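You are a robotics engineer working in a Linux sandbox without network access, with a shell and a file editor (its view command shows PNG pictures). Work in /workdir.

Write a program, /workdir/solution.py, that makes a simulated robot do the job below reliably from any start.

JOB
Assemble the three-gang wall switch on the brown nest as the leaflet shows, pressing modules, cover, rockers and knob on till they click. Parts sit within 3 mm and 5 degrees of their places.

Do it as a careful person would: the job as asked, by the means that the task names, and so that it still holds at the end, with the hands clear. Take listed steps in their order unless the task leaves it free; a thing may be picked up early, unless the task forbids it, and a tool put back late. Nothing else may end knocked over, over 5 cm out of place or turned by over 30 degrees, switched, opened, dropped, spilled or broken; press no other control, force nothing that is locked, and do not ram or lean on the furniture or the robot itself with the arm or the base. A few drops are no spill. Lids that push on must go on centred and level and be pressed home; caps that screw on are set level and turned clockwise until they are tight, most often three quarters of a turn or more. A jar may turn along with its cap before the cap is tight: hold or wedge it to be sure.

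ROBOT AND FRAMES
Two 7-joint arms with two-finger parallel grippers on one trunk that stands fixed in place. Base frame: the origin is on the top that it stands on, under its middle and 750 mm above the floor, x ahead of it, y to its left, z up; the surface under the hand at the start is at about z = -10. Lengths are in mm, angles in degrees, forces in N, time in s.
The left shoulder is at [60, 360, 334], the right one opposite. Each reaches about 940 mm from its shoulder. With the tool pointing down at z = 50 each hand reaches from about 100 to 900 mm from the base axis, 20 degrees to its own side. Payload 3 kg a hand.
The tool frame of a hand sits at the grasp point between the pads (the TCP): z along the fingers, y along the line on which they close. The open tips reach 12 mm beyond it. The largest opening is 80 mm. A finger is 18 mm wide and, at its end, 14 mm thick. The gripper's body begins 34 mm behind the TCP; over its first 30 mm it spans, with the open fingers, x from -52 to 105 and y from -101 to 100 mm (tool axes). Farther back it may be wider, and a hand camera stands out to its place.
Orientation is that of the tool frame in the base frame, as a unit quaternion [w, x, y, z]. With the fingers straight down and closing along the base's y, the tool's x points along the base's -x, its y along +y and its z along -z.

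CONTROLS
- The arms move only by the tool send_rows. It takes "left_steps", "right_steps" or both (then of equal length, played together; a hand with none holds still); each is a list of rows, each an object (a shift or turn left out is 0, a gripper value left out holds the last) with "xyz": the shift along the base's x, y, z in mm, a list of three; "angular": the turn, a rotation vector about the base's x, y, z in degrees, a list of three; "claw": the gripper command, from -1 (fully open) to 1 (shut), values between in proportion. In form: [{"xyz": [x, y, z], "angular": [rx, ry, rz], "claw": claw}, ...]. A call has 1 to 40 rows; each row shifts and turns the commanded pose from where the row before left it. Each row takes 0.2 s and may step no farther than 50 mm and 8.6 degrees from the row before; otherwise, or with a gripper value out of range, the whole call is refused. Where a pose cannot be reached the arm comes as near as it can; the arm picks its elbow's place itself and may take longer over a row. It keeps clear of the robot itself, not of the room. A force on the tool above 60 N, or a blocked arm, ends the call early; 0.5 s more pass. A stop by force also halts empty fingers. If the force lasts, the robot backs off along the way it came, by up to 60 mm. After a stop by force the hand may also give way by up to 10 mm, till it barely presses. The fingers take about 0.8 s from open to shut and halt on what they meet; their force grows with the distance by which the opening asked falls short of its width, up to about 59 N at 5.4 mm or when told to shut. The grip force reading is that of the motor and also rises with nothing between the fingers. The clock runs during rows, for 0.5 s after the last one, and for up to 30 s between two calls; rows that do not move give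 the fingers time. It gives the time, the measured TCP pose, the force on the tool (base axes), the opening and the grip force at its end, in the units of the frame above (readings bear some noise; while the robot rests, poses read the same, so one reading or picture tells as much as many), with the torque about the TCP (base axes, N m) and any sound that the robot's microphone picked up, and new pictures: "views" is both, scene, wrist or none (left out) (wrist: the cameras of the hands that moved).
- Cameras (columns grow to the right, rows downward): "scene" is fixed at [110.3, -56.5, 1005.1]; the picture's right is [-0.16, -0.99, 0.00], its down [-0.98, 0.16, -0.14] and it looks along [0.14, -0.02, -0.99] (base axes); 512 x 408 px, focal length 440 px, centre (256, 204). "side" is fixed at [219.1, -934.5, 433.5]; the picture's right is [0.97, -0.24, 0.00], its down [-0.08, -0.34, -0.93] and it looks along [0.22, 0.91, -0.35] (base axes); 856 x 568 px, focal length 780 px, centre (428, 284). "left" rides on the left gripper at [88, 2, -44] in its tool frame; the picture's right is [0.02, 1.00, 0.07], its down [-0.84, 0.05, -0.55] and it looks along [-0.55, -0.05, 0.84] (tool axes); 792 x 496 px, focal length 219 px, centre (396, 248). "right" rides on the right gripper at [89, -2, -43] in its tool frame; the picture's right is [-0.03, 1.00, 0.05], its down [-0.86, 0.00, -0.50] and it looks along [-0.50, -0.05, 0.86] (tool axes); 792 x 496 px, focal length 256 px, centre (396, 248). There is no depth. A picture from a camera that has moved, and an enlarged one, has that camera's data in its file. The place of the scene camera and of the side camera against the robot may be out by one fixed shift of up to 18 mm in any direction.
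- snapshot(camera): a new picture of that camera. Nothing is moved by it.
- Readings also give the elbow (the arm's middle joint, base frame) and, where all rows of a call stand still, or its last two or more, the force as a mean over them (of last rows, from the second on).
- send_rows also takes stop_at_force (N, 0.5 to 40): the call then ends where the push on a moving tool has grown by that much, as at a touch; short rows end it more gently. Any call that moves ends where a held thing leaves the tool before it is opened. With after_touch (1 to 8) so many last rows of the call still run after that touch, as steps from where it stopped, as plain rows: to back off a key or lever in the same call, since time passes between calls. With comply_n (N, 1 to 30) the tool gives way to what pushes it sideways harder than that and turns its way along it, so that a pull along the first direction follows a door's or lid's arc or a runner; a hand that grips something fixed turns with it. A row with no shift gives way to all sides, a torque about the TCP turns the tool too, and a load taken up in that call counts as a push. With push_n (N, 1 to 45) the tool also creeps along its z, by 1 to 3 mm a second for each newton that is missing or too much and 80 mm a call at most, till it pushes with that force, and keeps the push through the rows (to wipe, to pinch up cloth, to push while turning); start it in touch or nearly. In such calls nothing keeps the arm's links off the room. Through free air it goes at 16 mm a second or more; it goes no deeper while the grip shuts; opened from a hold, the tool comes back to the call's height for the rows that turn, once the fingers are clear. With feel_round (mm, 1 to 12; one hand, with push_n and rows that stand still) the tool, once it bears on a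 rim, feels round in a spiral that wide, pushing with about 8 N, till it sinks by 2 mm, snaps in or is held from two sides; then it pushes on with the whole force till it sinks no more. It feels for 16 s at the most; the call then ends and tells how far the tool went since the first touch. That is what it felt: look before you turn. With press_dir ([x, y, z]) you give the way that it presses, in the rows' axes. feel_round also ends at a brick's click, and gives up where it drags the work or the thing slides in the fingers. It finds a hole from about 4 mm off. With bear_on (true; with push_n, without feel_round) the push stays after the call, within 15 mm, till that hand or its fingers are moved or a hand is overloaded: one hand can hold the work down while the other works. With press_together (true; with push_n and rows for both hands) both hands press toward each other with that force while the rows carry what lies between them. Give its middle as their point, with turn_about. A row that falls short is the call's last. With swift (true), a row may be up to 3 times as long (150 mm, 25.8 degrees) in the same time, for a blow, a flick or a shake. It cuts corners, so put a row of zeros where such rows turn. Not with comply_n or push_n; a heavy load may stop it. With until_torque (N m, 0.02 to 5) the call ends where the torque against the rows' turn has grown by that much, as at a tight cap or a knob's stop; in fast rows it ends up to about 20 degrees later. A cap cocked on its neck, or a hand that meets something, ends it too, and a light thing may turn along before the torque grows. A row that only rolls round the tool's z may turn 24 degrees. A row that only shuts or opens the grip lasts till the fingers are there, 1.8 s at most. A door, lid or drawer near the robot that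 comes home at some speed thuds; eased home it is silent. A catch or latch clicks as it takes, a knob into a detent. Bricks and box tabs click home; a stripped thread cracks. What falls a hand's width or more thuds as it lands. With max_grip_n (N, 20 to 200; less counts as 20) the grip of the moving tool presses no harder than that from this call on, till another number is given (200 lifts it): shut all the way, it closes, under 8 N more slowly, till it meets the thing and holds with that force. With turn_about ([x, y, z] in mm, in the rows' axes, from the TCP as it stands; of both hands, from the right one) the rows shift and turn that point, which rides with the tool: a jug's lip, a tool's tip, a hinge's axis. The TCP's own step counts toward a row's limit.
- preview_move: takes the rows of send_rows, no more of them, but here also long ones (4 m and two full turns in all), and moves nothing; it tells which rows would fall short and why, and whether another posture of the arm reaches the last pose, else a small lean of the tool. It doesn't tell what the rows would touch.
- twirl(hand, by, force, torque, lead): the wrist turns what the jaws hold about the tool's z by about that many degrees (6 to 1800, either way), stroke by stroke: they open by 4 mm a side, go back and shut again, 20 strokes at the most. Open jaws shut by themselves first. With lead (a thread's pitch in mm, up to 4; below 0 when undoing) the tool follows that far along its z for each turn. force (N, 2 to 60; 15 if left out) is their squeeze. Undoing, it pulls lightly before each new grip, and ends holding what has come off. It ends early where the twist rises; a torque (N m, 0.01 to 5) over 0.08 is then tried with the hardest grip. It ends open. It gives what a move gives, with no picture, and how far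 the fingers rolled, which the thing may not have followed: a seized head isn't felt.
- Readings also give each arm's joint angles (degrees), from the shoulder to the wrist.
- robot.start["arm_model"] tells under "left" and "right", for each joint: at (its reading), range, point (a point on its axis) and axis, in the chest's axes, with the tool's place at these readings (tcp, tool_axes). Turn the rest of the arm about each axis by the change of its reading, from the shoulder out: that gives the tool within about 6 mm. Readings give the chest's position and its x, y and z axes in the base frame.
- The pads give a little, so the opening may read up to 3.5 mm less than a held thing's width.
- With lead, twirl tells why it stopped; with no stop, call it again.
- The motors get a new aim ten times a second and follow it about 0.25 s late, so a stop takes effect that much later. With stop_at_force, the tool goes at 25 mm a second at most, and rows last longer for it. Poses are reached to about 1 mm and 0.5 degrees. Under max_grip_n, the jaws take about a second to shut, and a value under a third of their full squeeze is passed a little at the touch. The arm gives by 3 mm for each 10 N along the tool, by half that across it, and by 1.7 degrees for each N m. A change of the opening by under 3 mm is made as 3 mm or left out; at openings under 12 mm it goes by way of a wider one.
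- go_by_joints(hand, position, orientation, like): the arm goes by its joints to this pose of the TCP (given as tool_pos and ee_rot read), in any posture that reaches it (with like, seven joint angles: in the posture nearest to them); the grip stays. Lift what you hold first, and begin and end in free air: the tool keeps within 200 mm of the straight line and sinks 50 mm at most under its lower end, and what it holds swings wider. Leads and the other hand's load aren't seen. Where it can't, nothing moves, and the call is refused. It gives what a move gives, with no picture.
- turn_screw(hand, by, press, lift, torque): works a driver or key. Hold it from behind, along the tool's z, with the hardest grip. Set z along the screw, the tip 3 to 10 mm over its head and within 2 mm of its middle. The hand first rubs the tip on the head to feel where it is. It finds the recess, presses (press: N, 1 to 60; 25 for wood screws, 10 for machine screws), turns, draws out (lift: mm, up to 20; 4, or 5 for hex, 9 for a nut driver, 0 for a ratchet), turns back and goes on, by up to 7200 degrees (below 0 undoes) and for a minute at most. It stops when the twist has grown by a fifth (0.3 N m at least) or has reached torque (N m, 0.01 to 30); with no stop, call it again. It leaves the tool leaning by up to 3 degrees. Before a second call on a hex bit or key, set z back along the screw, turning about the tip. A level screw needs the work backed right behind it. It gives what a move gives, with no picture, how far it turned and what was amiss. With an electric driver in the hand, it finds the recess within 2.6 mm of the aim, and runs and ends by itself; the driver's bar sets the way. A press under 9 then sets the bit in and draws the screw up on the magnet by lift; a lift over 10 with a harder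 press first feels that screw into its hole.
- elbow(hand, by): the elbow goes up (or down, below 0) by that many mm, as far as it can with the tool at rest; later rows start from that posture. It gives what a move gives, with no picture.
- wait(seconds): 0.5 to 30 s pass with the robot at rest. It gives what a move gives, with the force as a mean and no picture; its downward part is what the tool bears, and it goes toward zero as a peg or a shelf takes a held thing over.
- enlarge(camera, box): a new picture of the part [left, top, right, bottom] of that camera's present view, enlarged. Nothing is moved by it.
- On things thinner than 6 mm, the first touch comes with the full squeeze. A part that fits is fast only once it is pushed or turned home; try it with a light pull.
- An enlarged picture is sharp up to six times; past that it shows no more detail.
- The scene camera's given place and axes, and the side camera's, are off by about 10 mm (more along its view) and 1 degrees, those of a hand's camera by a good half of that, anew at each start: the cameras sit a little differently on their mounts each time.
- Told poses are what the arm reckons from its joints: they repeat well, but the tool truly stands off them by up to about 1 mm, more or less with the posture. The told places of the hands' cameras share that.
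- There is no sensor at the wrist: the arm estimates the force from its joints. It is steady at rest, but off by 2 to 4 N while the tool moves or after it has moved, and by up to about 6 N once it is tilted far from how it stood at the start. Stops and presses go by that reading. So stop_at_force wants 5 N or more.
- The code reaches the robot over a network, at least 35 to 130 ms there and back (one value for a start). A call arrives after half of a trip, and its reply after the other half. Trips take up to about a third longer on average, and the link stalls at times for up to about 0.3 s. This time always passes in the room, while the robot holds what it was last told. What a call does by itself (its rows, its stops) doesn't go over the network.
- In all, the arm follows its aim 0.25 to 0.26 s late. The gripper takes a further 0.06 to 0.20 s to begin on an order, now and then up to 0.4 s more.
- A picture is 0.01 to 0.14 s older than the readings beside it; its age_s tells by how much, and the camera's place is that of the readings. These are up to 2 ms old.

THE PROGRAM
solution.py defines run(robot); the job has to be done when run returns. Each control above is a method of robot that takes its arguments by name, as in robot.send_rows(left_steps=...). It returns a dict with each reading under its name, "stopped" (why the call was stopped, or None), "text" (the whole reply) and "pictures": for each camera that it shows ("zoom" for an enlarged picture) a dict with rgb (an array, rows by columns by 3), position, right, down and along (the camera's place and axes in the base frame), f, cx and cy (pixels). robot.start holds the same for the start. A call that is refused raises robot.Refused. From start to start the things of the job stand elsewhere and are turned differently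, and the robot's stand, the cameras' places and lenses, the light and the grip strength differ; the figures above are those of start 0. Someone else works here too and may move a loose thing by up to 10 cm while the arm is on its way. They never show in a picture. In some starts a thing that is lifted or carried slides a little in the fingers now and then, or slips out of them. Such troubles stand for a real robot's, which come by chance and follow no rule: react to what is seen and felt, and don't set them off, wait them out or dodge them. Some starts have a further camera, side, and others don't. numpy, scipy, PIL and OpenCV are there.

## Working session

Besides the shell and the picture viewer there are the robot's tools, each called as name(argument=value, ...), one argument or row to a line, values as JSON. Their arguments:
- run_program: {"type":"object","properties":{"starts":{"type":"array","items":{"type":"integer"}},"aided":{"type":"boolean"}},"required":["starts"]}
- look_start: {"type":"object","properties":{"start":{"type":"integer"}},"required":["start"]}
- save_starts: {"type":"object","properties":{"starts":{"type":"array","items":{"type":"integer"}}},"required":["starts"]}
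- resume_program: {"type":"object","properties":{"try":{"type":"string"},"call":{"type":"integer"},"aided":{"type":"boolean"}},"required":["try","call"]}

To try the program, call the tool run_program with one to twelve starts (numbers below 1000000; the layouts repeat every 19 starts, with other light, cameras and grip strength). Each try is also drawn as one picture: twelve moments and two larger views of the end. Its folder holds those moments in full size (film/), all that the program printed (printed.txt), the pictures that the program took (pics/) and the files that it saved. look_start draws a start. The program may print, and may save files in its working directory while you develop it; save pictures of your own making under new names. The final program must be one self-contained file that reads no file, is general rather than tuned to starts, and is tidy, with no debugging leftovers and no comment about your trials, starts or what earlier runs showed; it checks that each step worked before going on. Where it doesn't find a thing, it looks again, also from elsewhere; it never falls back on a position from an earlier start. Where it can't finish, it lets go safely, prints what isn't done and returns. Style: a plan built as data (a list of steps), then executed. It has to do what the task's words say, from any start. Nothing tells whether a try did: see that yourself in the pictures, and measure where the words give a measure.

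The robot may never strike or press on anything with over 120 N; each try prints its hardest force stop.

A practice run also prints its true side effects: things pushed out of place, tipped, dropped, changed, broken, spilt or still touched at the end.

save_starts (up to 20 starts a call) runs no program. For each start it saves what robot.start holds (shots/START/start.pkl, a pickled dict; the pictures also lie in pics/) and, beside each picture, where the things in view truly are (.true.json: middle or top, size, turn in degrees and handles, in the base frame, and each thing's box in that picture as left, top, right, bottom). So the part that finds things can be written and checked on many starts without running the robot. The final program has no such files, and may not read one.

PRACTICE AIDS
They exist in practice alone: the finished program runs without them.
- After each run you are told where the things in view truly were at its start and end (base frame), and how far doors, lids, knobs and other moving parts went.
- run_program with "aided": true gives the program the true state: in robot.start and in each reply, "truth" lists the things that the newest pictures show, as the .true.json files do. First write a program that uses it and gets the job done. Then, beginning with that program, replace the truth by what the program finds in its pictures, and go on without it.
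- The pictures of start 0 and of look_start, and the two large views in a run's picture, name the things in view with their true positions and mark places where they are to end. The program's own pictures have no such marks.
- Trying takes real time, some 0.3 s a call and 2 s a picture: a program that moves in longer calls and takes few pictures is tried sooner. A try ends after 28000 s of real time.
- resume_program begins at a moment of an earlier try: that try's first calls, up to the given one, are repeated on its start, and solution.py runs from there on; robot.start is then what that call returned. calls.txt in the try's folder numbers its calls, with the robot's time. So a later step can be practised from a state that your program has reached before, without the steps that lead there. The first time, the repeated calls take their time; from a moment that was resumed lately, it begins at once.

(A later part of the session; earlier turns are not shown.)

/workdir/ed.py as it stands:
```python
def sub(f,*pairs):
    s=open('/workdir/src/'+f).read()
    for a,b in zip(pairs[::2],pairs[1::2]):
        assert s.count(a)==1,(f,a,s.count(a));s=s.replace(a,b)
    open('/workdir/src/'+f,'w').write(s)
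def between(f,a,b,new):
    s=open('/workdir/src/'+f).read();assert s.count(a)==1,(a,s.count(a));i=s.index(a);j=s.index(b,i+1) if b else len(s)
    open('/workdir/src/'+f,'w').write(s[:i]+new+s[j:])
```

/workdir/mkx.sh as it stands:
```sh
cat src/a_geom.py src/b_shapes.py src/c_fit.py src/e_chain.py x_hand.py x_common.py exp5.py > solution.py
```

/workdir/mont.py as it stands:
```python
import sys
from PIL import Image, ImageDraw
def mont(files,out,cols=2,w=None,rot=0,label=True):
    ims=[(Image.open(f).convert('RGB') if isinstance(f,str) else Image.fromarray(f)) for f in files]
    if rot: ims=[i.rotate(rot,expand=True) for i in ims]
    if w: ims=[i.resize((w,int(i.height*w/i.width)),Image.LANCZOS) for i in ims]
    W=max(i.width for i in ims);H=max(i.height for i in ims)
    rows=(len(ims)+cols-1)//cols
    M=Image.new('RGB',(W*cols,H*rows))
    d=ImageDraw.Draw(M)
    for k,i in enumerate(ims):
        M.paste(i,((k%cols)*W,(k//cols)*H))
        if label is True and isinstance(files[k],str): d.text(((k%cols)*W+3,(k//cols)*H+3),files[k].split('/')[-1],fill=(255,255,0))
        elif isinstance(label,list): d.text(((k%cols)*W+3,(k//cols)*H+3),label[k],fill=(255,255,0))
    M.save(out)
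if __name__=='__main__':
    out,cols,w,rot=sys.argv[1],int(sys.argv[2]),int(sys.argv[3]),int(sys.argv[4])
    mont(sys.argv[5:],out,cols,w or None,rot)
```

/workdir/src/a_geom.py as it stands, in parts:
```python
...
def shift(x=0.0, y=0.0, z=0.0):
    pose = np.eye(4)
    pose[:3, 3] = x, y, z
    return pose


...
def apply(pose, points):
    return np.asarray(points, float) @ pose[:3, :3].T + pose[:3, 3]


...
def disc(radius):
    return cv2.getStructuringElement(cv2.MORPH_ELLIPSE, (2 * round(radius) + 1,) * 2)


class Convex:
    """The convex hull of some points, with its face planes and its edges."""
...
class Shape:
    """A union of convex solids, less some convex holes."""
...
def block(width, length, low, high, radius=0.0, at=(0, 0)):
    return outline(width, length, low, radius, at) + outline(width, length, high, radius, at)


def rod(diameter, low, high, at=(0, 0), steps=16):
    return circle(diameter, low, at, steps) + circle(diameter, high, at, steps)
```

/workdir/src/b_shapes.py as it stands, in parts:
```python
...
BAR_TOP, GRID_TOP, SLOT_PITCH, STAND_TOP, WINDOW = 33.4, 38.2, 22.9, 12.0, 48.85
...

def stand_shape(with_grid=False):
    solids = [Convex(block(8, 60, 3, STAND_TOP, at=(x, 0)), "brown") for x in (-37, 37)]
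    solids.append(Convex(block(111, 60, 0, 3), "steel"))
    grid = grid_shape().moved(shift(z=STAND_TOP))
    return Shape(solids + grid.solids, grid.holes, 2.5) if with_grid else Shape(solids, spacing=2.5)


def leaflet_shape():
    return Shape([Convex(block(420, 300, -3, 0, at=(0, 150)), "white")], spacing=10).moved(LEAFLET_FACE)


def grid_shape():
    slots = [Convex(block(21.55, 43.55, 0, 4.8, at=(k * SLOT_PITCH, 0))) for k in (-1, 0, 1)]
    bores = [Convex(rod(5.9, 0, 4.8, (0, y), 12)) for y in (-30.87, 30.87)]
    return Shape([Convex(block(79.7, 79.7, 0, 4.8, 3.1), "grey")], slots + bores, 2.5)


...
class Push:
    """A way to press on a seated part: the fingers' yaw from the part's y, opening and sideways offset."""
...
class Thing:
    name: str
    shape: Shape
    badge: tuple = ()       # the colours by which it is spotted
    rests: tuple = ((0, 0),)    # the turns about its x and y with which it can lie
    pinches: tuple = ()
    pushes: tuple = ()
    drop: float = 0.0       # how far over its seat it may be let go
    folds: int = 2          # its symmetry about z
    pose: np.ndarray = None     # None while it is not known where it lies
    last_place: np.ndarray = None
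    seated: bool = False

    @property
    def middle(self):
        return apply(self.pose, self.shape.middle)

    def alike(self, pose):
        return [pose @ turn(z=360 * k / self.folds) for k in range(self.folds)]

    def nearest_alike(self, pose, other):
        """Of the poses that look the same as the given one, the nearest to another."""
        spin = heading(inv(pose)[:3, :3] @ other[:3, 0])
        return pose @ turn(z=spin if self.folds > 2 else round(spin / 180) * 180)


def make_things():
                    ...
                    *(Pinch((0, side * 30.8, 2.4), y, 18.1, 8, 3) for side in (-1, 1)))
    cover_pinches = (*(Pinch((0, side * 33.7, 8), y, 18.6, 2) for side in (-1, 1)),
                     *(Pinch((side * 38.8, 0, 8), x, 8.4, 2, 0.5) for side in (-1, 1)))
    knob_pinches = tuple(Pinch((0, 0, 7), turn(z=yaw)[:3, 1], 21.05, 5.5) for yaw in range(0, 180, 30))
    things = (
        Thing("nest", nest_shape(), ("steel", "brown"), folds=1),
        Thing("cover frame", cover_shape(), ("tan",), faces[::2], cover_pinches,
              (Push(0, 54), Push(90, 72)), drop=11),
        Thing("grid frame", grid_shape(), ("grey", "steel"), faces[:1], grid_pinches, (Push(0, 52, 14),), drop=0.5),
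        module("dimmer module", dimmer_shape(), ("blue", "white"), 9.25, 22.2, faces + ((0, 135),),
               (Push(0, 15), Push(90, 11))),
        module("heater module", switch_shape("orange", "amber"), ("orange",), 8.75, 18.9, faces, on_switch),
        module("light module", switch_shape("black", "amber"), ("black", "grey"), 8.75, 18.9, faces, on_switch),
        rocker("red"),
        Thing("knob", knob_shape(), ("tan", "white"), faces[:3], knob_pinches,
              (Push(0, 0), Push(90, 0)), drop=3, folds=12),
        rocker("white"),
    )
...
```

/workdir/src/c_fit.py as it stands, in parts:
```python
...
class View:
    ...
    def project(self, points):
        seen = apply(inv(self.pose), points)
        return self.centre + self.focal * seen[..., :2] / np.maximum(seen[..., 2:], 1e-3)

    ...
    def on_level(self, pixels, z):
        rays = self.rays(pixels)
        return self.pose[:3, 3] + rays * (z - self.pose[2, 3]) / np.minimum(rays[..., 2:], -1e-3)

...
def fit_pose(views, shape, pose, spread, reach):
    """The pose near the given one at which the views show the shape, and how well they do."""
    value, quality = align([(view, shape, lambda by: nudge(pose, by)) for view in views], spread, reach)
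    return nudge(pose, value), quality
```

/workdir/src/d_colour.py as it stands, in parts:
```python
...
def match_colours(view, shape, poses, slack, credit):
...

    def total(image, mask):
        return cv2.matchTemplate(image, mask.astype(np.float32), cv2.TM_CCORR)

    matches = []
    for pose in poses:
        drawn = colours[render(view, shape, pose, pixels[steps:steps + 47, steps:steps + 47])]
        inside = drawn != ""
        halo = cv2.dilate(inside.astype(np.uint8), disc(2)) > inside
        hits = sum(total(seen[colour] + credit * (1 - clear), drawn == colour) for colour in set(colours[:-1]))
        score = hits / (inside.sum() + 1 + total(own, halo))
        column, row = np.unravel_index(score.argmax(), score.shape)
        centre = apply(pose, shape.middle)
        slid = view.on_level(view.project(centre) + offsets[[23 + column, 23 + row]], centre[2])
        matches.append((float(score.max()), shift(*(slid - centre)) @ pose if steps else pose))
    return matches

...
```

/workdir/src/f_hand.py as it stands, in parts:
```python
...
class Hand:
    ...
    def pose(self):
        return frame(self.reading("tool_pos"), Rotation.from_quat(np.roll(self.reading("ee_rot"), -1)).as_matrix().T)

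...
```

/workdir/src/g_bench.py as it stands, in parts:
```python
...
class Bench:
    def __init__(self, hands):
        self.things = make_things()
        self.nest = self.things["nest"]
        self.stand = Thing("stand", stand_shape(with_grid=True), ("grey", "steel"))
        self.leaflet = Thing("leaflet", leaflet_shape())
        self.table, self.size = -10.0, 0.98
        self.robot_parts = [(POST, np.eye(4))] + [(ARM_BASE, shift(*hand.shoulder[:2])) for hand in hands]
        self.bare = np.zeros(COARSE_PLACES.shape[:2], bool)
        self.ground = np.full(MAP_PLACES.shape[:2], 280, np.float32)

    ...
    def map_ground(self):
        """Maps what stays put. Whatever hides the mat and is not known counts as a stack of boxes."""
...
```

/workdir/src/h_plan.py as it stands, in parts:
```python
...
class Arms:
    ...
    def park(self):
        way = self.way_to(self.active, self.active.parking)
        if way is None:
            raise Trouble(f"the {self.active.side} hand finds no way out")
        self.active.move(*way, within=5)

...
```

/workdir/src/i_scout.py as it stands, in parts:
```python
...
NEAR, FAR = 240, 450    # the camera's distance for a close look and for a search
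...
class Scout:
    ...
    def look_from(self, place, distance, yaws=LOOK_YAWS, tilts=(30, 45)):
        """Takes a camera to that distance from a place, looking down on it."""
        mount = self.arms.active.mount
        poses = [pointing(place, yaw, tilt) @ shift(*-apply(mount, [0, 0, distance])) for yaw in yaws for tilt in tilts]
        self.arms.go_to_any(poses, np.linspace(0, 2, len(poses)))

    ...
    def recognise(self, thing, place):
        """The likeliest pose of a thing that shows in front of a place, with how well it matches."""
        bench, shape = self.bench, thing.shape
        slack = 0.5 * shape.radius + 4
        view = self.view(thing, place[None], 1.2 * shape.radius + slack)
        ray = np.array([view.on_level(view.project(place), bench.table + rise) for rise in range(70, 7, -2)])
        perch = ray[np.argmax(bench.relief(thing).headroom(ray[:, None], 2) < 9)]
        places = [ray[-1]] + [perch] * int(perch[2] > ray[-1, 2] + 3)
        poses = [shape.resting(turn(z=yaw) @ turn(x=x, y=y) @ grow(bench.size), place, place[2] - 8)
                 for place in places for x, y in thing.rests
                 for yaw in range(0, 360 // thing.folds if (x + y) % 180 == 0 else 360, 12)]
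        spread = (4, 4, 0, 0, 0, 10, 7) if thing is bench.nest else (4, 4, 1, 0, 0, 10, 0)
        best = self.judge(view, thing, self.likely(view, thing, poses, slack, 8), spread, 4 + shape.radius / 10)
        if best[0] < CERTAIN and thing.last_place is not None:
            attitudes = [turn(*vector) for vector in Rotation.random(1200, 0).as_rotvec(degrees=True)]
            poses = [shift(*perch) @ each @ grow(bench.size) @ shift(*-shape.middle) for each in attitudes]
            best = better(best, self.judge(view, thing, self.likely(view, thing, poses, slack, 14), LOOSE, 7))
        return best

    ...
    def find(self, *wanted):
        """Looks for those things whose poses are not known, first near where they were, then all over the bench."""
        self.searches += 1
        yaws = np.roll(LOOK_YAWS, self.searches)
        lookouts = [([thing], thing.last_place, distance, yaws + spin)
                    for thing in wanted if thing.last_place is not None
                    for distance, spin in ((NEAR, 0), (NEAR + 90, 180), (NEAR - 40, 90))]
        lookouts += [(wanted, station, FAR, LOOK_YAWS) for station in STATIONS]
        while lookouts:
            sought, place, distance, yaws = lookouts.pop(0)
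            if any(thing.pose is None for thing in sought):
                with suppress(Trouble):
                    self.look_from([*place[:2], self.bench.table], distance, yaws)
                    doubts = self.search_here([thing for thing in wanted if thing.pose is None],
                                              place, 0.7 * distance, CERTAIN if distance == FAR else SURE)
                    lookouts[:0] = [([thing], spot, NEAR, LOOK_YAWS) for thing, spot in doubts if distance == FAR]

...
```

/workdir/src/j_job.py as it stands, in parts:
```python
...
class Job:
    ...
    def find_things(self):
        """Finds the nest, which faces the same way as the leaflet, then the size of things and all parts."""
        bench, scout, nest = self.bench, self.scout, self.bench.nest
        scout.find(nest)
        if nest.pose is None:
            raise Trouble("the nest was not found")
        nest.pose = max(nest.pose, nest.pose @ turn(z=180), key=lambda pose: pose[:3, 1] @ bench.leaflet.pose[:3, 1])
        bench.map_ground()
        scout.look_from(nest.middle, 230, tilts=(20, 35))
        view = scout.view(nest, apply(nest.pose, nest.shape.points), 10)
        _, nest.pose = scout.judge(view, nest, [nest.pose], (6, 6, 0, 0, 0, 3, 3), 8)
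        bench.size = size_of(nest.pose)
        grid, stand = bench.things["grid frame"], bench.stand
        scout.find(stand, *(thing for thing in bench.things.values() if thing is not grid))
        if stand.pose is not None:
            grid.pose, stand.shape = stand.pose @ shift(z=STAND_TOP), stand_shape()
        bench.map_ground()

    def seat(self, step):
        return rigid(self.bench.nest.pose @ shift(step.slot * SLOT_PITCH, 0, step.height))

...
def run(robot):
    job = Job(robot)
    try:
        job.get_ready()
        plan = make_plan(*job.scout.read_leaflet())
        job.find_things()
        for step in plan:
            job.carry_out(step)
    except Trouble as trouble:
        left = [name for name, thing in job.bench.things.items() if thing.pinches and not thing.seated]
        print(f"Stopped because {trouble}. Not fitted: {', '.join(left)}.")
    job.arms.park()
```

```bash
cd /workdir && cat lv.py; cat dev.py | head -60; cat sim.py; ls v | tail; cat shots/2/pics/*scene*.true.json | head -c 2500
```

```text
"""viewer: python3 lv.py RUN f12 v30 ...  -> v/l.png"""
from dev import *
def load(run):
    d=glob.glob('/workdir/runs/'+run+'*')[0] if not run.startswith('/') else run
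    L=pickle.load(open(d+'/log.pkl','rb'));L['dir']=d;return L
TH=make_things()
def shape_of(n):
    if n in TH: return TH[n].shape
    if n=='stand': return stand_shape()
    if n=='leaflet': return leaflet_shape()
    return globals()[n]
def getview(L,i,screens=None):
    v=L['views'][i];V=View(cv2.imdecode(v['jpg'],1),v['pose'],v['focal'],v['centre'],[],v['cast'],v['mat'])
    V.screens=[(shape_of(n),p) for n,p in screens] if screens else [(s,v['tool']@p) for p in finger_poses(v['width']) for s in(FINGER,KNUCKLE)]+[(PALM,v['tool'])]
    V.tool=v['tool'];V.width=v['width'];return V
def getfit(L,k):
    f=L['fits'][k];return getview(L,f['view'],f['screens']),shape_of(f['name']),f
def label(im,t):
    im=np.ascontiguousarray(im);cv2.putText(im,t,(4,16),0,.55,(0,0,0),3);cv2.putText(im,t,(4,16),0,.55,(255,255,0),1);return im
def sheet(ims,out='v/l.png',cols=None,w=None):
    cols=cols or (1 if len(ims)==1 else 2 if len(ims)<=4 else 3 if len(ims)<=9 else 4);w=w or min(792,1400//cols);h=int(w*496/792)
    S=np.zeros((h*-(-len(ims)//cols),w*cols,3),np.uint8)
    for i,(im,t) in enumerate(ims):
        s=min(w/im.shape[1],h/im.shape[0]);im=label(cv2.resize(im,None,fx=s,fy=s,interpolation=cv2.INTER_AREA)[:h,:w],t)
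        S[i//cols*h:i//cols*h+im.shape[0],i%cols*w:i%cols*w+im.shape[1]]=im
    cv2.imwrite('/workdir/'+out,S[...,::-1])
if __name__=='__main__':
    ims=[]
    for a in sys.argv[1:]:
        if a[0] not in 'fvs': L=load(a);continue
        k=int(a[1:])
        if a[0]=='v': ims.append((getview(L,k).rgb,a))
        else:
            V,sh,f=getfit(L,k);ims.append((overlay(V,[(sh,f['pose' if a[0]=='f' else 'start'])],crop=False),'%s %s q%.2f'%(a,f['name'],f['q'])))
    sheet(ims)
import glob, pickle, sys, time
for _f in sorted(glob.glob('/workdir/src/*.py')): exec(compile(open(_f).read(),_f,'exec'))
from mont import mont
np.set_printoptions(precision=2,suppress=True,linewidth=200)
def toolpose(read,h):
    q=read[h+'_ee_rot'];T=np.eye(4);T[:3,:3]=Rotation.from_quat(q[1:]+q[:1]).as_matrix();T[:3,3]=read[h+'_tool_pos'];return T
def campose(p):
    T=np.eye(4);T[:3,:3]=Rotation.from_matrix(np.stack([p['right'],p['down'],p['along']],1)).as_matrix();T[:3,3]=p['position'];return T
def overlay(view,items,crop=True,up=1,gain=1.0,pad=20):
    im=np.clip(view.rgb*float(gain),0,255).astype(np.uint8)
    if up!=1: im=cv2.resize(im,None,fx=up,fy=up,interpolation=cv2.INTER_CUBIC)
    P=[]
    for shape,pose in items:
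        pr=EdgeProbe(view,shape,pose,1,0.12)
        if not len(pr.points): continue
        pl,su=pr.nearest(np.zeros(len(pr.points)),max(0.2,0.8/pr.scale))
        px=(pr.pixels+.5)*up-.5;P.append(px)
        for (u,v),s in zip(px,su): cv2.circle(im,(int(u*16),int(v*16)),20,(0,255,255) if s>.4 else (255,0,255),-1,cv2.LINE_AA,4)
    if crop and P:
        P=np.vstack(P);a=np.maximum(P.min(0)-pad,0).astype(int);b=(P.max(0)+pad).astype(int);im=im[a[1]:b[1],a[0]:b[0]]
    return im
def sample_ids(shape):
    """(body, i, j, share) for each edge sample"""
    out=[];pts=[]
    for k,body in enumerate(shape.solids+shape.holes):
        for ends,pair in body.edges:
            a,b=body.points[ends];n=int(norm(b-a)/shape.spacing+0.6)
            for s in (np.arange(n)+.5)/max(n,1): out.append((k,ends[0],ends[1],s));pts.append(a+s*(b-a))
    pts=np.array(pts);real=np.ones(len(pts),bool)
    for h in shape.holes: real&=h.distance(pts)>-0.02
    return [o for o,r in zip(out,real) if r]
def pts_of(shape,ids):
    B=shape.solids+shape.holes
    return np.array([B[k].points[i]*(1-s)+B[k].points[j]*s for k,i,j,s in ids])
def fit_params(make,par,free,groups,widths=(0.8,0.5,0.35,0.25,0.2,0.15),prior=1.5):
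    """groups: dict(sights=[(view,pose_at)],value,spread). joint GN over shape parameters"""
    par=dict(par);p0=dict(par)
    for width in widths:
        shape=make(**par);ids=sample_ids(shape);P0=pts_of(shape,ids)
        D=[(pts_of(make(**{**par,k:par[k]+.01}),ids)-P0) for k in free]
        n=len(free)+sum(len(g['spread']) for g in groups);H=np.zeros((n,n));b=np.zeros(n);o=len(free);Q=[]
        for i,k in enumerate(free): H[i,i]+=1/prior**2;b[i]+=(p0[k]-par[k])/prior**2
        for g in groups:
            sp=np.maximum(np.array(g['spread'],float),1e-4);m=len(sp);g['o']=o
            for view,pose_at in g['sights']:
                T=pose_at(g['value']);pr=EdgeProbe(view,shape,T,3*width,0.12)
                if not len(pr.points): continue
                J=np.zeros((len(pr.points),n))
                for i in range(m): J[:,o+i]=100*pr.moves(pose_at(g['value']+.01*np.eye(m)[i]))
                base=pr.points
                for i in range(len(free)):
                    pr.points=base+D[i][pr.index];J[:,i]=100*pr.moves(T)
                pl,su=pr.nearest(np.zeros(len(base)),width);w=pr.weight*su/(4*width**2)
                H+=(J.T*w)@J;b+=(J.T*w)@pl;Q.append(pr.weight@su/pr.weight.sum())
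            for i in range(m): H[o+i,o+i]+=1/sp[i]**2;b[o+i]-=g['value'][i]/sp[i]**2
            o+=m
        x=np.linalg.solve(H,b)
        for i,k in enumerate(free): par[k]+=x[i]
        for g in groups: g['value']=g['value']+x[g['o']:g['o']+len(g['spread'])]
    sd=np.sqrt(np.diag(np.linalg.inv(H)))
"""kinematic stand-in for planner tests"""
from dev import *
import json
NAMES={'grid frame':'grid frame','light switch module':'light module','dimmer module':'dimmer module','heater switch module':'heater module','cover frame':'cover frame','white rocker':'white rocker','red rocker':'red rocker','dimmer knob':'knob'}
def truth(s):
    T={}
    for f in glob.glob(f'/workdir/shots/{s}/pics/*true*'):
        for t in json.load(open(f))['things'] or []: T[(t['name'],tuple(t['centre']))]=t
    return list(T.values())
class FakeRobot:
    class Refused(Exception): pass
    def __init__(s,start):
        s.start=start;s.r={k:v for k,v in start.items() if k!='pictures'};s.n=0
    def bind(s,hands): s.ch={h.side:h.chain for h in hands}
    def play(s,k):
        h='left' if 'left_steps' in k else 'right';T=toolpose(s.r,h);q=np.array([s.r[h+'_joint angles']],float);w=s.r[h+'_width'];worst=0
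        for r in k[h+'_steps']:
            p=T[:3,3]+r.get('xyz',0);T=turn(*r.get('angular',(0,0,0)))@T;T[:3,3]=p
            if 'claw' in r: w=40*(1-r['claw'])
            q,m=s.ch[h].approach(q,T[None],8);worst=max(worst,m[0])
        return h,T,q[0],w,worst
    def preview_move(s,**k): s.n+=1;return dict(text='every row is in reach' if s.play(k)[4]<2 else 'no')
    def send_rows(s,**k):
        h,T,q,w,_=s.play(k);s.r.update({h+'_tool_pos':T[:3,3].tolist(),h+'_ee_rot':np.roll(Rotation.from_matrix(T[:3,:3]).as_quat(),1).tolist(),h+'_joint angles':q.tolist(),h+'_width':w});return dict(s.r,stopped=None)
def setup(n):
    st=pickle.load(open(f'/workdir/shots/{n}/start.pkl','rb'));rb=FakeRobot(st);job=Job(rb);rb.bind(job.arms.hands);b=job.bench
    T=truth(n);g={t['name']:t for t in T};gr=g['grid frame'];b.size=g['cover frame']['size'][0]/86;b.table=g['cover frame']['foot_top_z'][0]
    for k,v in NAMES.items():
        t=g[k];th=b.things[v];att=turn(z=t['yaw']+180)@turn(y=t['tilt'])@grow(b.size)
        th.pose=th.shape.resting(att,np.array(t['centre']),b.table+12*b.size*(v=='grid frame'));th.last_place=th.middle
    b.stand.pose=b.things['grid frame'].pose@shift(z=-12)
    b.nest.pose=shift(*gr['centre'][:2],b.table)@turn(z=gr['yaw'])@shift(171,61,0)@grow(b.size);b.nest.last_place=b.nest.middle
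    lf=g['switch leaflet'];b.leaflet.pose=b.leaflet.shape.resting(turn(z=lf['yaw'])@grow(lf['size'][0]/420),np.array(lf['centre']),b.table+3)@shift(y=-20)
    b.bare[:]=True;b.map_ground()
    for t in T:
        if t['name'] in('boxed wall switch','switch bench bin'): raise_map(b.ground,Shape([box(*[(-x/2-8,x/2+8) for x in t['size'][:2]],(0,135))]),shift(*t['centre'][:2],b.table)@turn(z=t['yaw']))
    for h in job.arms.hands: h.move(pointing(h.shoulder+[340,0,46],0,0),h.parking)
    return job
def tp(T): c=coordinates(T);return '(%d,%d y%d t%d)'%(c[0],c[1],c[3],c[5])
def play(job,steps):
    b=job.bench;out=[]
    for step in steps:
        part=b.things[step.part];t0=time.time();o=[]
        for k in range(6):
            try: m,way=job.planner.next_move(part,job.seat(step))
            except Trouble as e: o.append('FAIL');break
            m.hand.move(*way,m.take);m.hand.set_opening(m.grip.width);job.load=Load(m.grip.hold,m.grip.width,rigid(part.pose));part.pose=None
            try: job.carry(part,m.goal)
            except Trouble as e: o.append('NOCARRY')
            o.append('%s%s%.0f'%(m.hand.side[0].upper(),'' if m.to_seat else '~',m.cost))
            if m.to_seat: break
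            part.pose=job.planner.settled(part,m.goal);part.last_place=part.middle
        part.pose=job.seat(step)@grow(b.size);part.seated=True
        out.append(step.part[:3]+':'+','.join(o)+('[%ds]'%(time.time()-t0) if time.time()-t0>6 else ''))
    return ' '.join(out)
PLAN=make_plan(('light module','dimmer module','heater module'),('white rocker','knob','red rocker'))
def one(n): return '%d %s'%(n,play(setup(n),PLAN))
if __name__=='__main__':
    from multiprocessing import Pool
    for r in Pool(2).imap(one,[int(a) for a in sys.argv[1:]] or range(19)): print(r,flush=True)
cal_006_start2.pkl
cal_006_start29.pkl
cal_006_start3.pkl
cal_006_start5.pkl
cal_006_start6.pkl
l.png
scenes0.png
scenes12.png
scenes18.png
scenes6.png
{"time_s": 0.0, "things": [{"name": "grid frame", "centre": [235.0, 166.0, 7.0], "size": [77.0, 77.0, 5.0], "yaw": -95.0, "tilt": 0, "foot_top_z": [5.0, 10.0], "box": [121, 206, 158, 243]}, {"name": "light switch module", "centre": [464.0, -96.0, 4.0], "size": [22.0, 46.0, 26.0], "yaw": -48.0, "tilt": 87, "foot_top_z": [-8.0, 15.0], "box": [230, 100, 250, 120]}, {"name": "dimmer module", "centre": [440.0, -320.0, 4.0], "size": [22.0, 46.0, 37.0], "yaw": 154.0, "tilt": 87, "foot_top_z": [-8.0, 16.0], "box": [326, 98, 347, 116]}, {"name": "heater switch module", "centre": [383.0, -50.0, 4.0], "size": [22.0, 46.0, 26.0], "yaw": 165.0, "tilt": 87, "foot_top_z": [-8.0, 15.0], "box": [216, 139, 236, 153]}, {"name": "cover frame", "centre": [375.0, 156.0, -2.0], "size": [83.0, 83.0, 11.0], "yaw": 9.0, "tilt": 0, "foot_top_z": [-7.0, 4.0], "box": [115, 142, 160, 187]}, {"name": "white rocker", "centre": [220.0, -210.0, -3.0], "size": [22.0, 46.0, 9.0], "yaw": 159.0, "tilt": 0, "foot_top_z": [-7.0, 2.0], "box": [297, 197, 319, 211]}, {"name": "red rocker",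 "centre": [160.0, -57.0, -3.0], "size": [22.0, 46.0, 9.0], "yaw": 92.0, "tilt": 0, "foot_top_z": [-7.0, 2.0], "box": [238, 230, 252, 253]}, {"name": "dimmer knob", "centre": [204.0, -92.0, 0.0], "size": [20.0, 20.0, 13.0], "yaw": 69.0, "tilt": 0, "foot_top_z": [-7.0, 7.0], "box": [253, 215, 262, 225]}, {"name": "switch leaflet", "centre": [601.0, 22.0, 117.0], "size": [394.0, 181.0, 249.0], "yaw": -87.0, "tilt": 0, "foot_top_z": [-7.0, 242.0], "box": [65, 0, 271, 117]}, {"name": "boxed wall switch", "centre": [650.0, -406.0, 88.0], "size": [93.0, 93.0, 38.0], "yaw": -41.0, "tilt": 0, "foot_top_z": [69.0, 107.0], "box": [332, 0, 386, 29]}, {"name": "switch bench bin", "centre": [533.0, 394.0, 23.0], "size": [160.0, 120.0, 60.0], "yaw": -43.0, "tilt": 0, "foot_top_z": [-7.0, 53.0], "box": [0, 64, 63, 151]}, {"name": "boxed wall switch", "centre": [651.0, -405.0, 50.0], "size": [93.0, 93.0, 38.0], "yaw": -44.0, "tilt": 0, "foot_top_z": [31.0, 69.0], "box": [328, 2, 385, 38]}, {"name": "boxed wall switch", "centre": [652.0, -403.0, 12.0], "size": [93.0, 93.0, 38.0], "yaw": -47.0, "tilt": 0, "foot_top_z": [-7.0, 31.0], "box": [325, 13, 380, 47]}, {"name": "strip leaflet", "centre": [932.0, 72.0, 117.0], "size": [394.0, 181.0, 249.0], "yaw": 89.0, "tilt": 0, "foot_top_z": [-7.0, 242.0]}, {"name": "strip bench bin", "centre": [874.0, -354.0, 23.0], "size": [160.0, 120.0, 60.0], "yaw": 71.0, "tilt": 0, "foot_top_z": [-7.
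```

View /workdir/v/l.png

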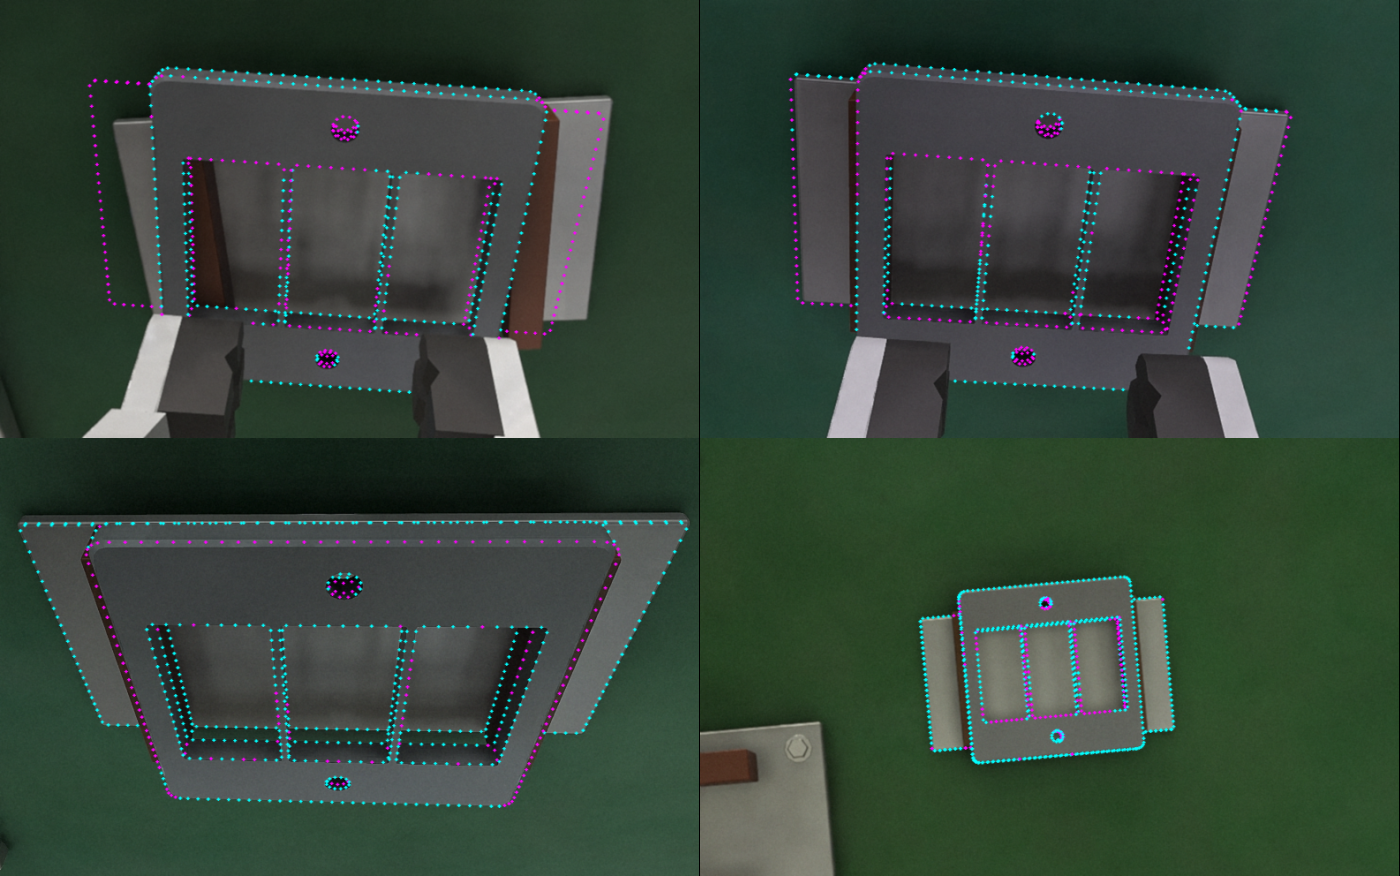

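```bash
cd /workdir && cat > e1.py <<'EOF'
from ed import *
between('b_shapes.py','def stand_shape(','def leaflet_shape','''def stand_shape():
    rails = [Convex(block(8, 60, 3, STAND_TOP, at=(x, 0)), "brown") for x in (-37, 37)]
    return Shape([*rails, Convex(block(114, 62, 0, 3), "steel")], spacing=2.5)


''')
sub('b_shapes.py','block(21.55, 43.55, 0, 4.8','block(21.5, 43.3, 0, 4.8','rod(5.9, 0, 4.8','rod(5.6, 0, 4.8',
 '''    folds: int = 2          # its symmetry about z
''','''    folds: int = 2          # its symmetry about z
    levels: tuple = (0,)    # how far over the table it may be laid out
''',
 '''("grey", "steel"), faces[:1], grid_pinches, (Push(0, 52, 14),), drop=0.5),''',
 '''("grey", "steel"), faces[:1], grid_pinches,
              (Push(0, 52, 14),), drop=0.5, levels=(0, STAND_TOP)),''')
sub('g_bench.py','Thing("stand", stand_shape(with_grid=True), ("grey", "steel"))','Thing("stand", stand_shape())')
sub('d_colour.py','halo = cv2.dilate(inside.astype(np.uint8), disc(2)) > inside','halo = cv2.dilate(inside.astype(np.uint8), disc(2)) > ndimage.binary_fill_holes(inside)')
sub('i_scout.py','''        places = [ray[-1]] + [perch] * int(perch[2] > ray[-1, 2] + 3)
''','''        places = [view.on_level(view.project(place), ray[-1, 2] + level * bench.size) for level in thing.levels]
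        places += [perch] if perch[2] > ray[-1, 2] + 3 else []
''')
between('j_job.py','        grid, stand = bench.things["grid frame"]','    def seat(self','''        scout.find(*bench.things.values())
        grid, stand = bench.things["grid frame"], bench.stand
        if grid.pose is not None and grid.pose[2, 3] > bench.table + STAND_TOP / 2:
            under = grid.pose @ shift(z=-STAND_TOP)
            scout.look_from(grid.middle, NEAR)
            view = scout.view(stand, apply(under, stand.shape.points), 15)
            stand.pose, _ = fit_pose([view], stand.shape, under, (11, 11, 0, 0, 0, 9, 0), 13)
        bench.map_ground()

''')
sub('j_job.py','''    job.arms.park()''','''    with suppress(Trouble):
        job.arms.park()
''')
EOF
python3 e1.py && sh mk.sh && tail -5 src/j_job.py
```

```text
        left = [name for name, thing in job.bench.things.items() if thing.pinches and not thing.seated]
        print(f"Stopped because {trouble}. Not fitted: {', '.join(left)}.")
    with suppress(Trouble):
        job.arms.park()
```

run_program(
  starts=[0,2,3,5],
  aided=true,
)

```text
start 0: the program ran to its end; ended at 631 s after 515 calls; force stops 0; side effects: none; picture: runs/025_start0/film.png
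truly, at the start (base frame, mm): grid frame middle [268.0, 83.0, 5.0], turned -84.0 degrees; light switch module middle [226.0, -328.0, 0.0], turned 81.0 degrees; dimmer module middle [471.0, -25.0, 1.0], turned -121.0 degrees; heater switch module middle [538.0, -270.0, 0.0], turned 139.0 degrees; cover frame middle [167.0, -153.0, -5.0], turned 119.0 degrees; white rocker middle [490.0, -249.0, -5.0], turned -18.0 degrees; red rocker middle [437.0, -72.0, -5.0], turned -44.0 degrees; dimmer knob middle [159.0, -267.0, -3.0], turned 29.0 degrees; boxed wall switch middle [651.0, -420.0, 88.0], turned -54.0 degrees; switch leaflet middle [629.0, 34.0, 125.0], turned -82.0 degrees; boxed wall switch middle [653.0, -419.0, 49.0], turned -57.0 degrees; boxed wall switch middle [654.0, -418.0, 10.0], turned -60.0 degrees; switch bench bin middle [625.0, 350.0, 20.0], turned -83.0 degrees
truly, at the end (base frame, mm): grid frame middle [345.0, -80.0, 24.0], turned -84.0 degrees; light switch module middle [343.0, -59.0, 22.0], turned 96.0 degrees; dimmer module middle [345.0, -80.0, 27.0], turned -84.0 degrees; heater switch module middle [347.0, -102.0, 22.0], turned -85.0 degrees; cover frame middle [345.0, -80.0, 28.0], turned 96.0 degrees; white rocker middle [343.0, -59.0, 35.0], turned -84.0 degrees; red rocker middle [347.0, -102.0, 35.0], turned -85.0 degrees; dimmer knob middle [345.0, -80.0, 43.0], turned 70.0 degrees
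ldh wkr table -9.4 size 0.931 grid:R dimm:R~ dimm:L snap25 heat:L~ heat:R snap31 ligh:R~ ligh:R snap24 cove:R !SLIP cove:R snap11 red :R snap38 whit:R snap37 knob:R snap3 | 510 s

start 2: the program ran to its end; ended at 584 s after 510 calls; force stops 0; side effects: none; picture: runs/025_start2/film.png
truly, at the start (base frame, mm): grid frame middle [235.0, 166.0, 7.0], turned -95.0 degrees; light switch module middle [464.0, -96.0, 4.0], turned -48.0 degrees; dimmer module middle [440.0, -320.0, 4.0], turned 154.0 degrees; heater switch module middle [383.0, -50.0, 4.0], turned 165.0 degrees; cover frame middle [375.0, 156.0, -2.0], turned 9.0 degrees; white rocker middle [220.0, -210.0, -3.0], turned 159.0 degrees; red rocker middle [160.0, -57.0, -3.0], turned 92.0 degrees; dimmer knob middle [204.0, -92.0, 0.0], turned 69.0 degrees; switch leaflet middle [601.0, 22.0, 117.0], turned -87.0 degrees; boxed wall switch middle [650.0, -406.0, 88.0], turned -41.0 degrees; switch bench bin middle [533.0, 394.0, 23.0], turned -43.0 degrees; boxed wall switch middle [651.0, -405.0, 50.0], turned -44.0 degrees; boxed wall switch middle [652.0, -403.0, 12.0], turned -47.0 degrees; strip leaflet middle [932.0, 72.0, 117.0], turned 89.0 degrees; strip bench bin middle [874.0, -354.0, 23.0], turned 71.0 degrees
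truly, at the end (base frame, mm): grid frame middle [304.0, 5.0, 28.0], turned -88.0 degrees; light switch module middle [303.0, 27.0, 26.0], turned 92.0 degrees; dimmer module middle [304.0, 5.0, 32.0], turned 92.0 degrees; heater switch module middle [305.0, -17.0, 27.0], turned -88.0 degrees; cover frame middle [304.0, 5.0, 32.0], turned 92.0 degrees; white rocker middle [303.0, 27.0, 40.0], turned 92.0 degrees; red rocker middle [305.0, -17.0, 41.0], turned 92.0 degrees; dimmer knob middle [304.0, 5.0, 48.0], turned 79.0 degrees
ldh wkr table -6.8 size 0.966 grid:R dimm:R snap17 heat:R~ heat:R snap14 ligh:R snap22 cove:R snap3 red :L snap1 whit:L !it does not show in the fingers !it is not where it was whit:L snap5 knob:L snap31 | 492 s

start 3: the program ran to its end; ended at 78 s after 84 calls; force stops 0; side effects: none; picture: runs/025_start3/film.png
truly, at the start (base frame, mm): grid frame middle [285.0, 180.0, 5.0], turned -89.0 degrees; light switch module middle [385.0, -210.0, 1.0], turned -162.0 degrees; dimmer module middle [267.0, -181.0, 1.0], turned 14.0 degrees; heater switch module middle [359.0, -117.0, 1.0], turned -12.0 degrees; cover frame middle [179.0, 111.0, -4.0], turned -116.0 degrees; white rocker middle [432.0, -143.0, -5.0], turned 162.0 degrees; red rocker middle [271.0, -374.0, -5.0], turned -48.0 degrees; dimmer knob middle [165.0, -208.0, -2.0], turned 32.0 degrees; boxed wall switch middle [676.0, -408.0, 93.0], turned -128.0 degrees; switch leaflet middle [644.0, 2.0, 123.0], turned -86.0 degrees; boxed wall switch middle [678.0, -410.0, 52.0], turned -131.0 degrees; boxed wall switch middle [679.0, -411.0, 11.0], turned -134.0 degrees; switch bench bin middle [623.0, 368.0, 21.0], turned -79.0 degrees
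truly, at the end (base frame, mm): grid frame middle [285.0, 180.0, 5.0], turned -89.0 degrees; light switch module middle [385.0, -210.0, 1.0], turned -162.0 degrees; dimmer module middle [267.0, -181.0, 1.0], turned 14.0 degrees; heater switch module middle [359.0, -117.0, 1.0], turned -12.0 degrees; cover frame middle [179.0, 111.0, -4.0], turned -116.0 degrees; white rocker middle [432.0, -143.0, -5.0], turned 162.0 degrees; red rocker middle [271.0, -374.0, -5.0], turned -48.0 degrees; dimmer knob middle [165.0, -208.0, -2.0], turned 32.0 degrees
ldh wkr table -8.9 size 0.920 !no hand can take the grid frame from where it liesx24 !Stopped because the grid frame could not be fitted. Not fitted: cover frame, grid frame, dimmer module, heater module, light module, red rocker, knob, | 86 s

start 5: the program ran to its end; ended at 753 s after 539 calls; force stops 0; side effects: none; picture: runs/025_start5/film.png
truly, at the start (base frame, mm): grid frame middle [282.0, 128.0, 14.0], turned -90.0 degrees; light switch module middle [359.0, -324.0, 9.0], turned -70.0 degrees; dimmer module middle [280.0, -135.0, 10.0], turned -158.0 degrees; heater switch module middle [233.0, -88.0, 9.0], turned -67.0 degrees; cover frame middle [469.0, 213.0, 4.0], turned 101.0 degrees; white rocker middle [464.0, -257.0, 3.0], turned 154.0 degrees; red rocker middle [449.0, -333.0, 3.0], turned 133.0 degrees; dimmer knob middle [494.0, -111.0, 6.0], turned -156.0 degrees; switch leaflet middle [628.0, -110.0, 137.0], turned -91.0 degrees; boxed wall switch middle [664.0, -467.0, 97.0], turned -72.0 degrees; switch bench bin middle [626.0, 302.0, 29.0], turned -65.0 degrees; boxed wall switch middle [666.0, -467.0, 58.0], turned -75.0 degrees; boxed wall switch middle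 [668.0, -466.0, 19.0], turned -78.0 degrees
truly, at the end (base frame, mm): grid frame middle [343.0, -43.0, 34.0], turned 90.0 degrees; light switch module middle [343.0, -21.0, 32.0], turned 90.0 degrees; dimmer module middle [343.0, -43.0, 37.0], turned -90.0 degrees; heater switch module middle [343.0, -65.0, 32.0], turned 90.0 degrees; cover frame middle [469.0, 213.0, 4.0], turned 101.0 degrees; white rocker middle [464.0, -257.0, 3.0], turned 154.0 degrees; red rocker middle [449.0, -333.0, 3.0], turned 133.0 degrees; dimmer knob middle [494.0, -111.0, 6.0], turned -156.0 degrees
ldh wkr table -1.0 size 0.950 grid:R !it is not where it was dimm:L~ dimm:L snap28 heat:L~ !SLIP !it is not where it was heat:L NOCLICKx3 !The heater module sits in its place, but no click was heard. ligh:R NOCLICK !the work on the nest does not look as it should ligh:R !the work on the nest does not look as it should ligh:R !the work on the nest does not look as it should ligh:R !the work on the nest does not look as it should !it is not where it was !Stopped because the light module was not found. Not fitted: cover frame, light module, red rocker, knob, white rocker. | 640 s
```

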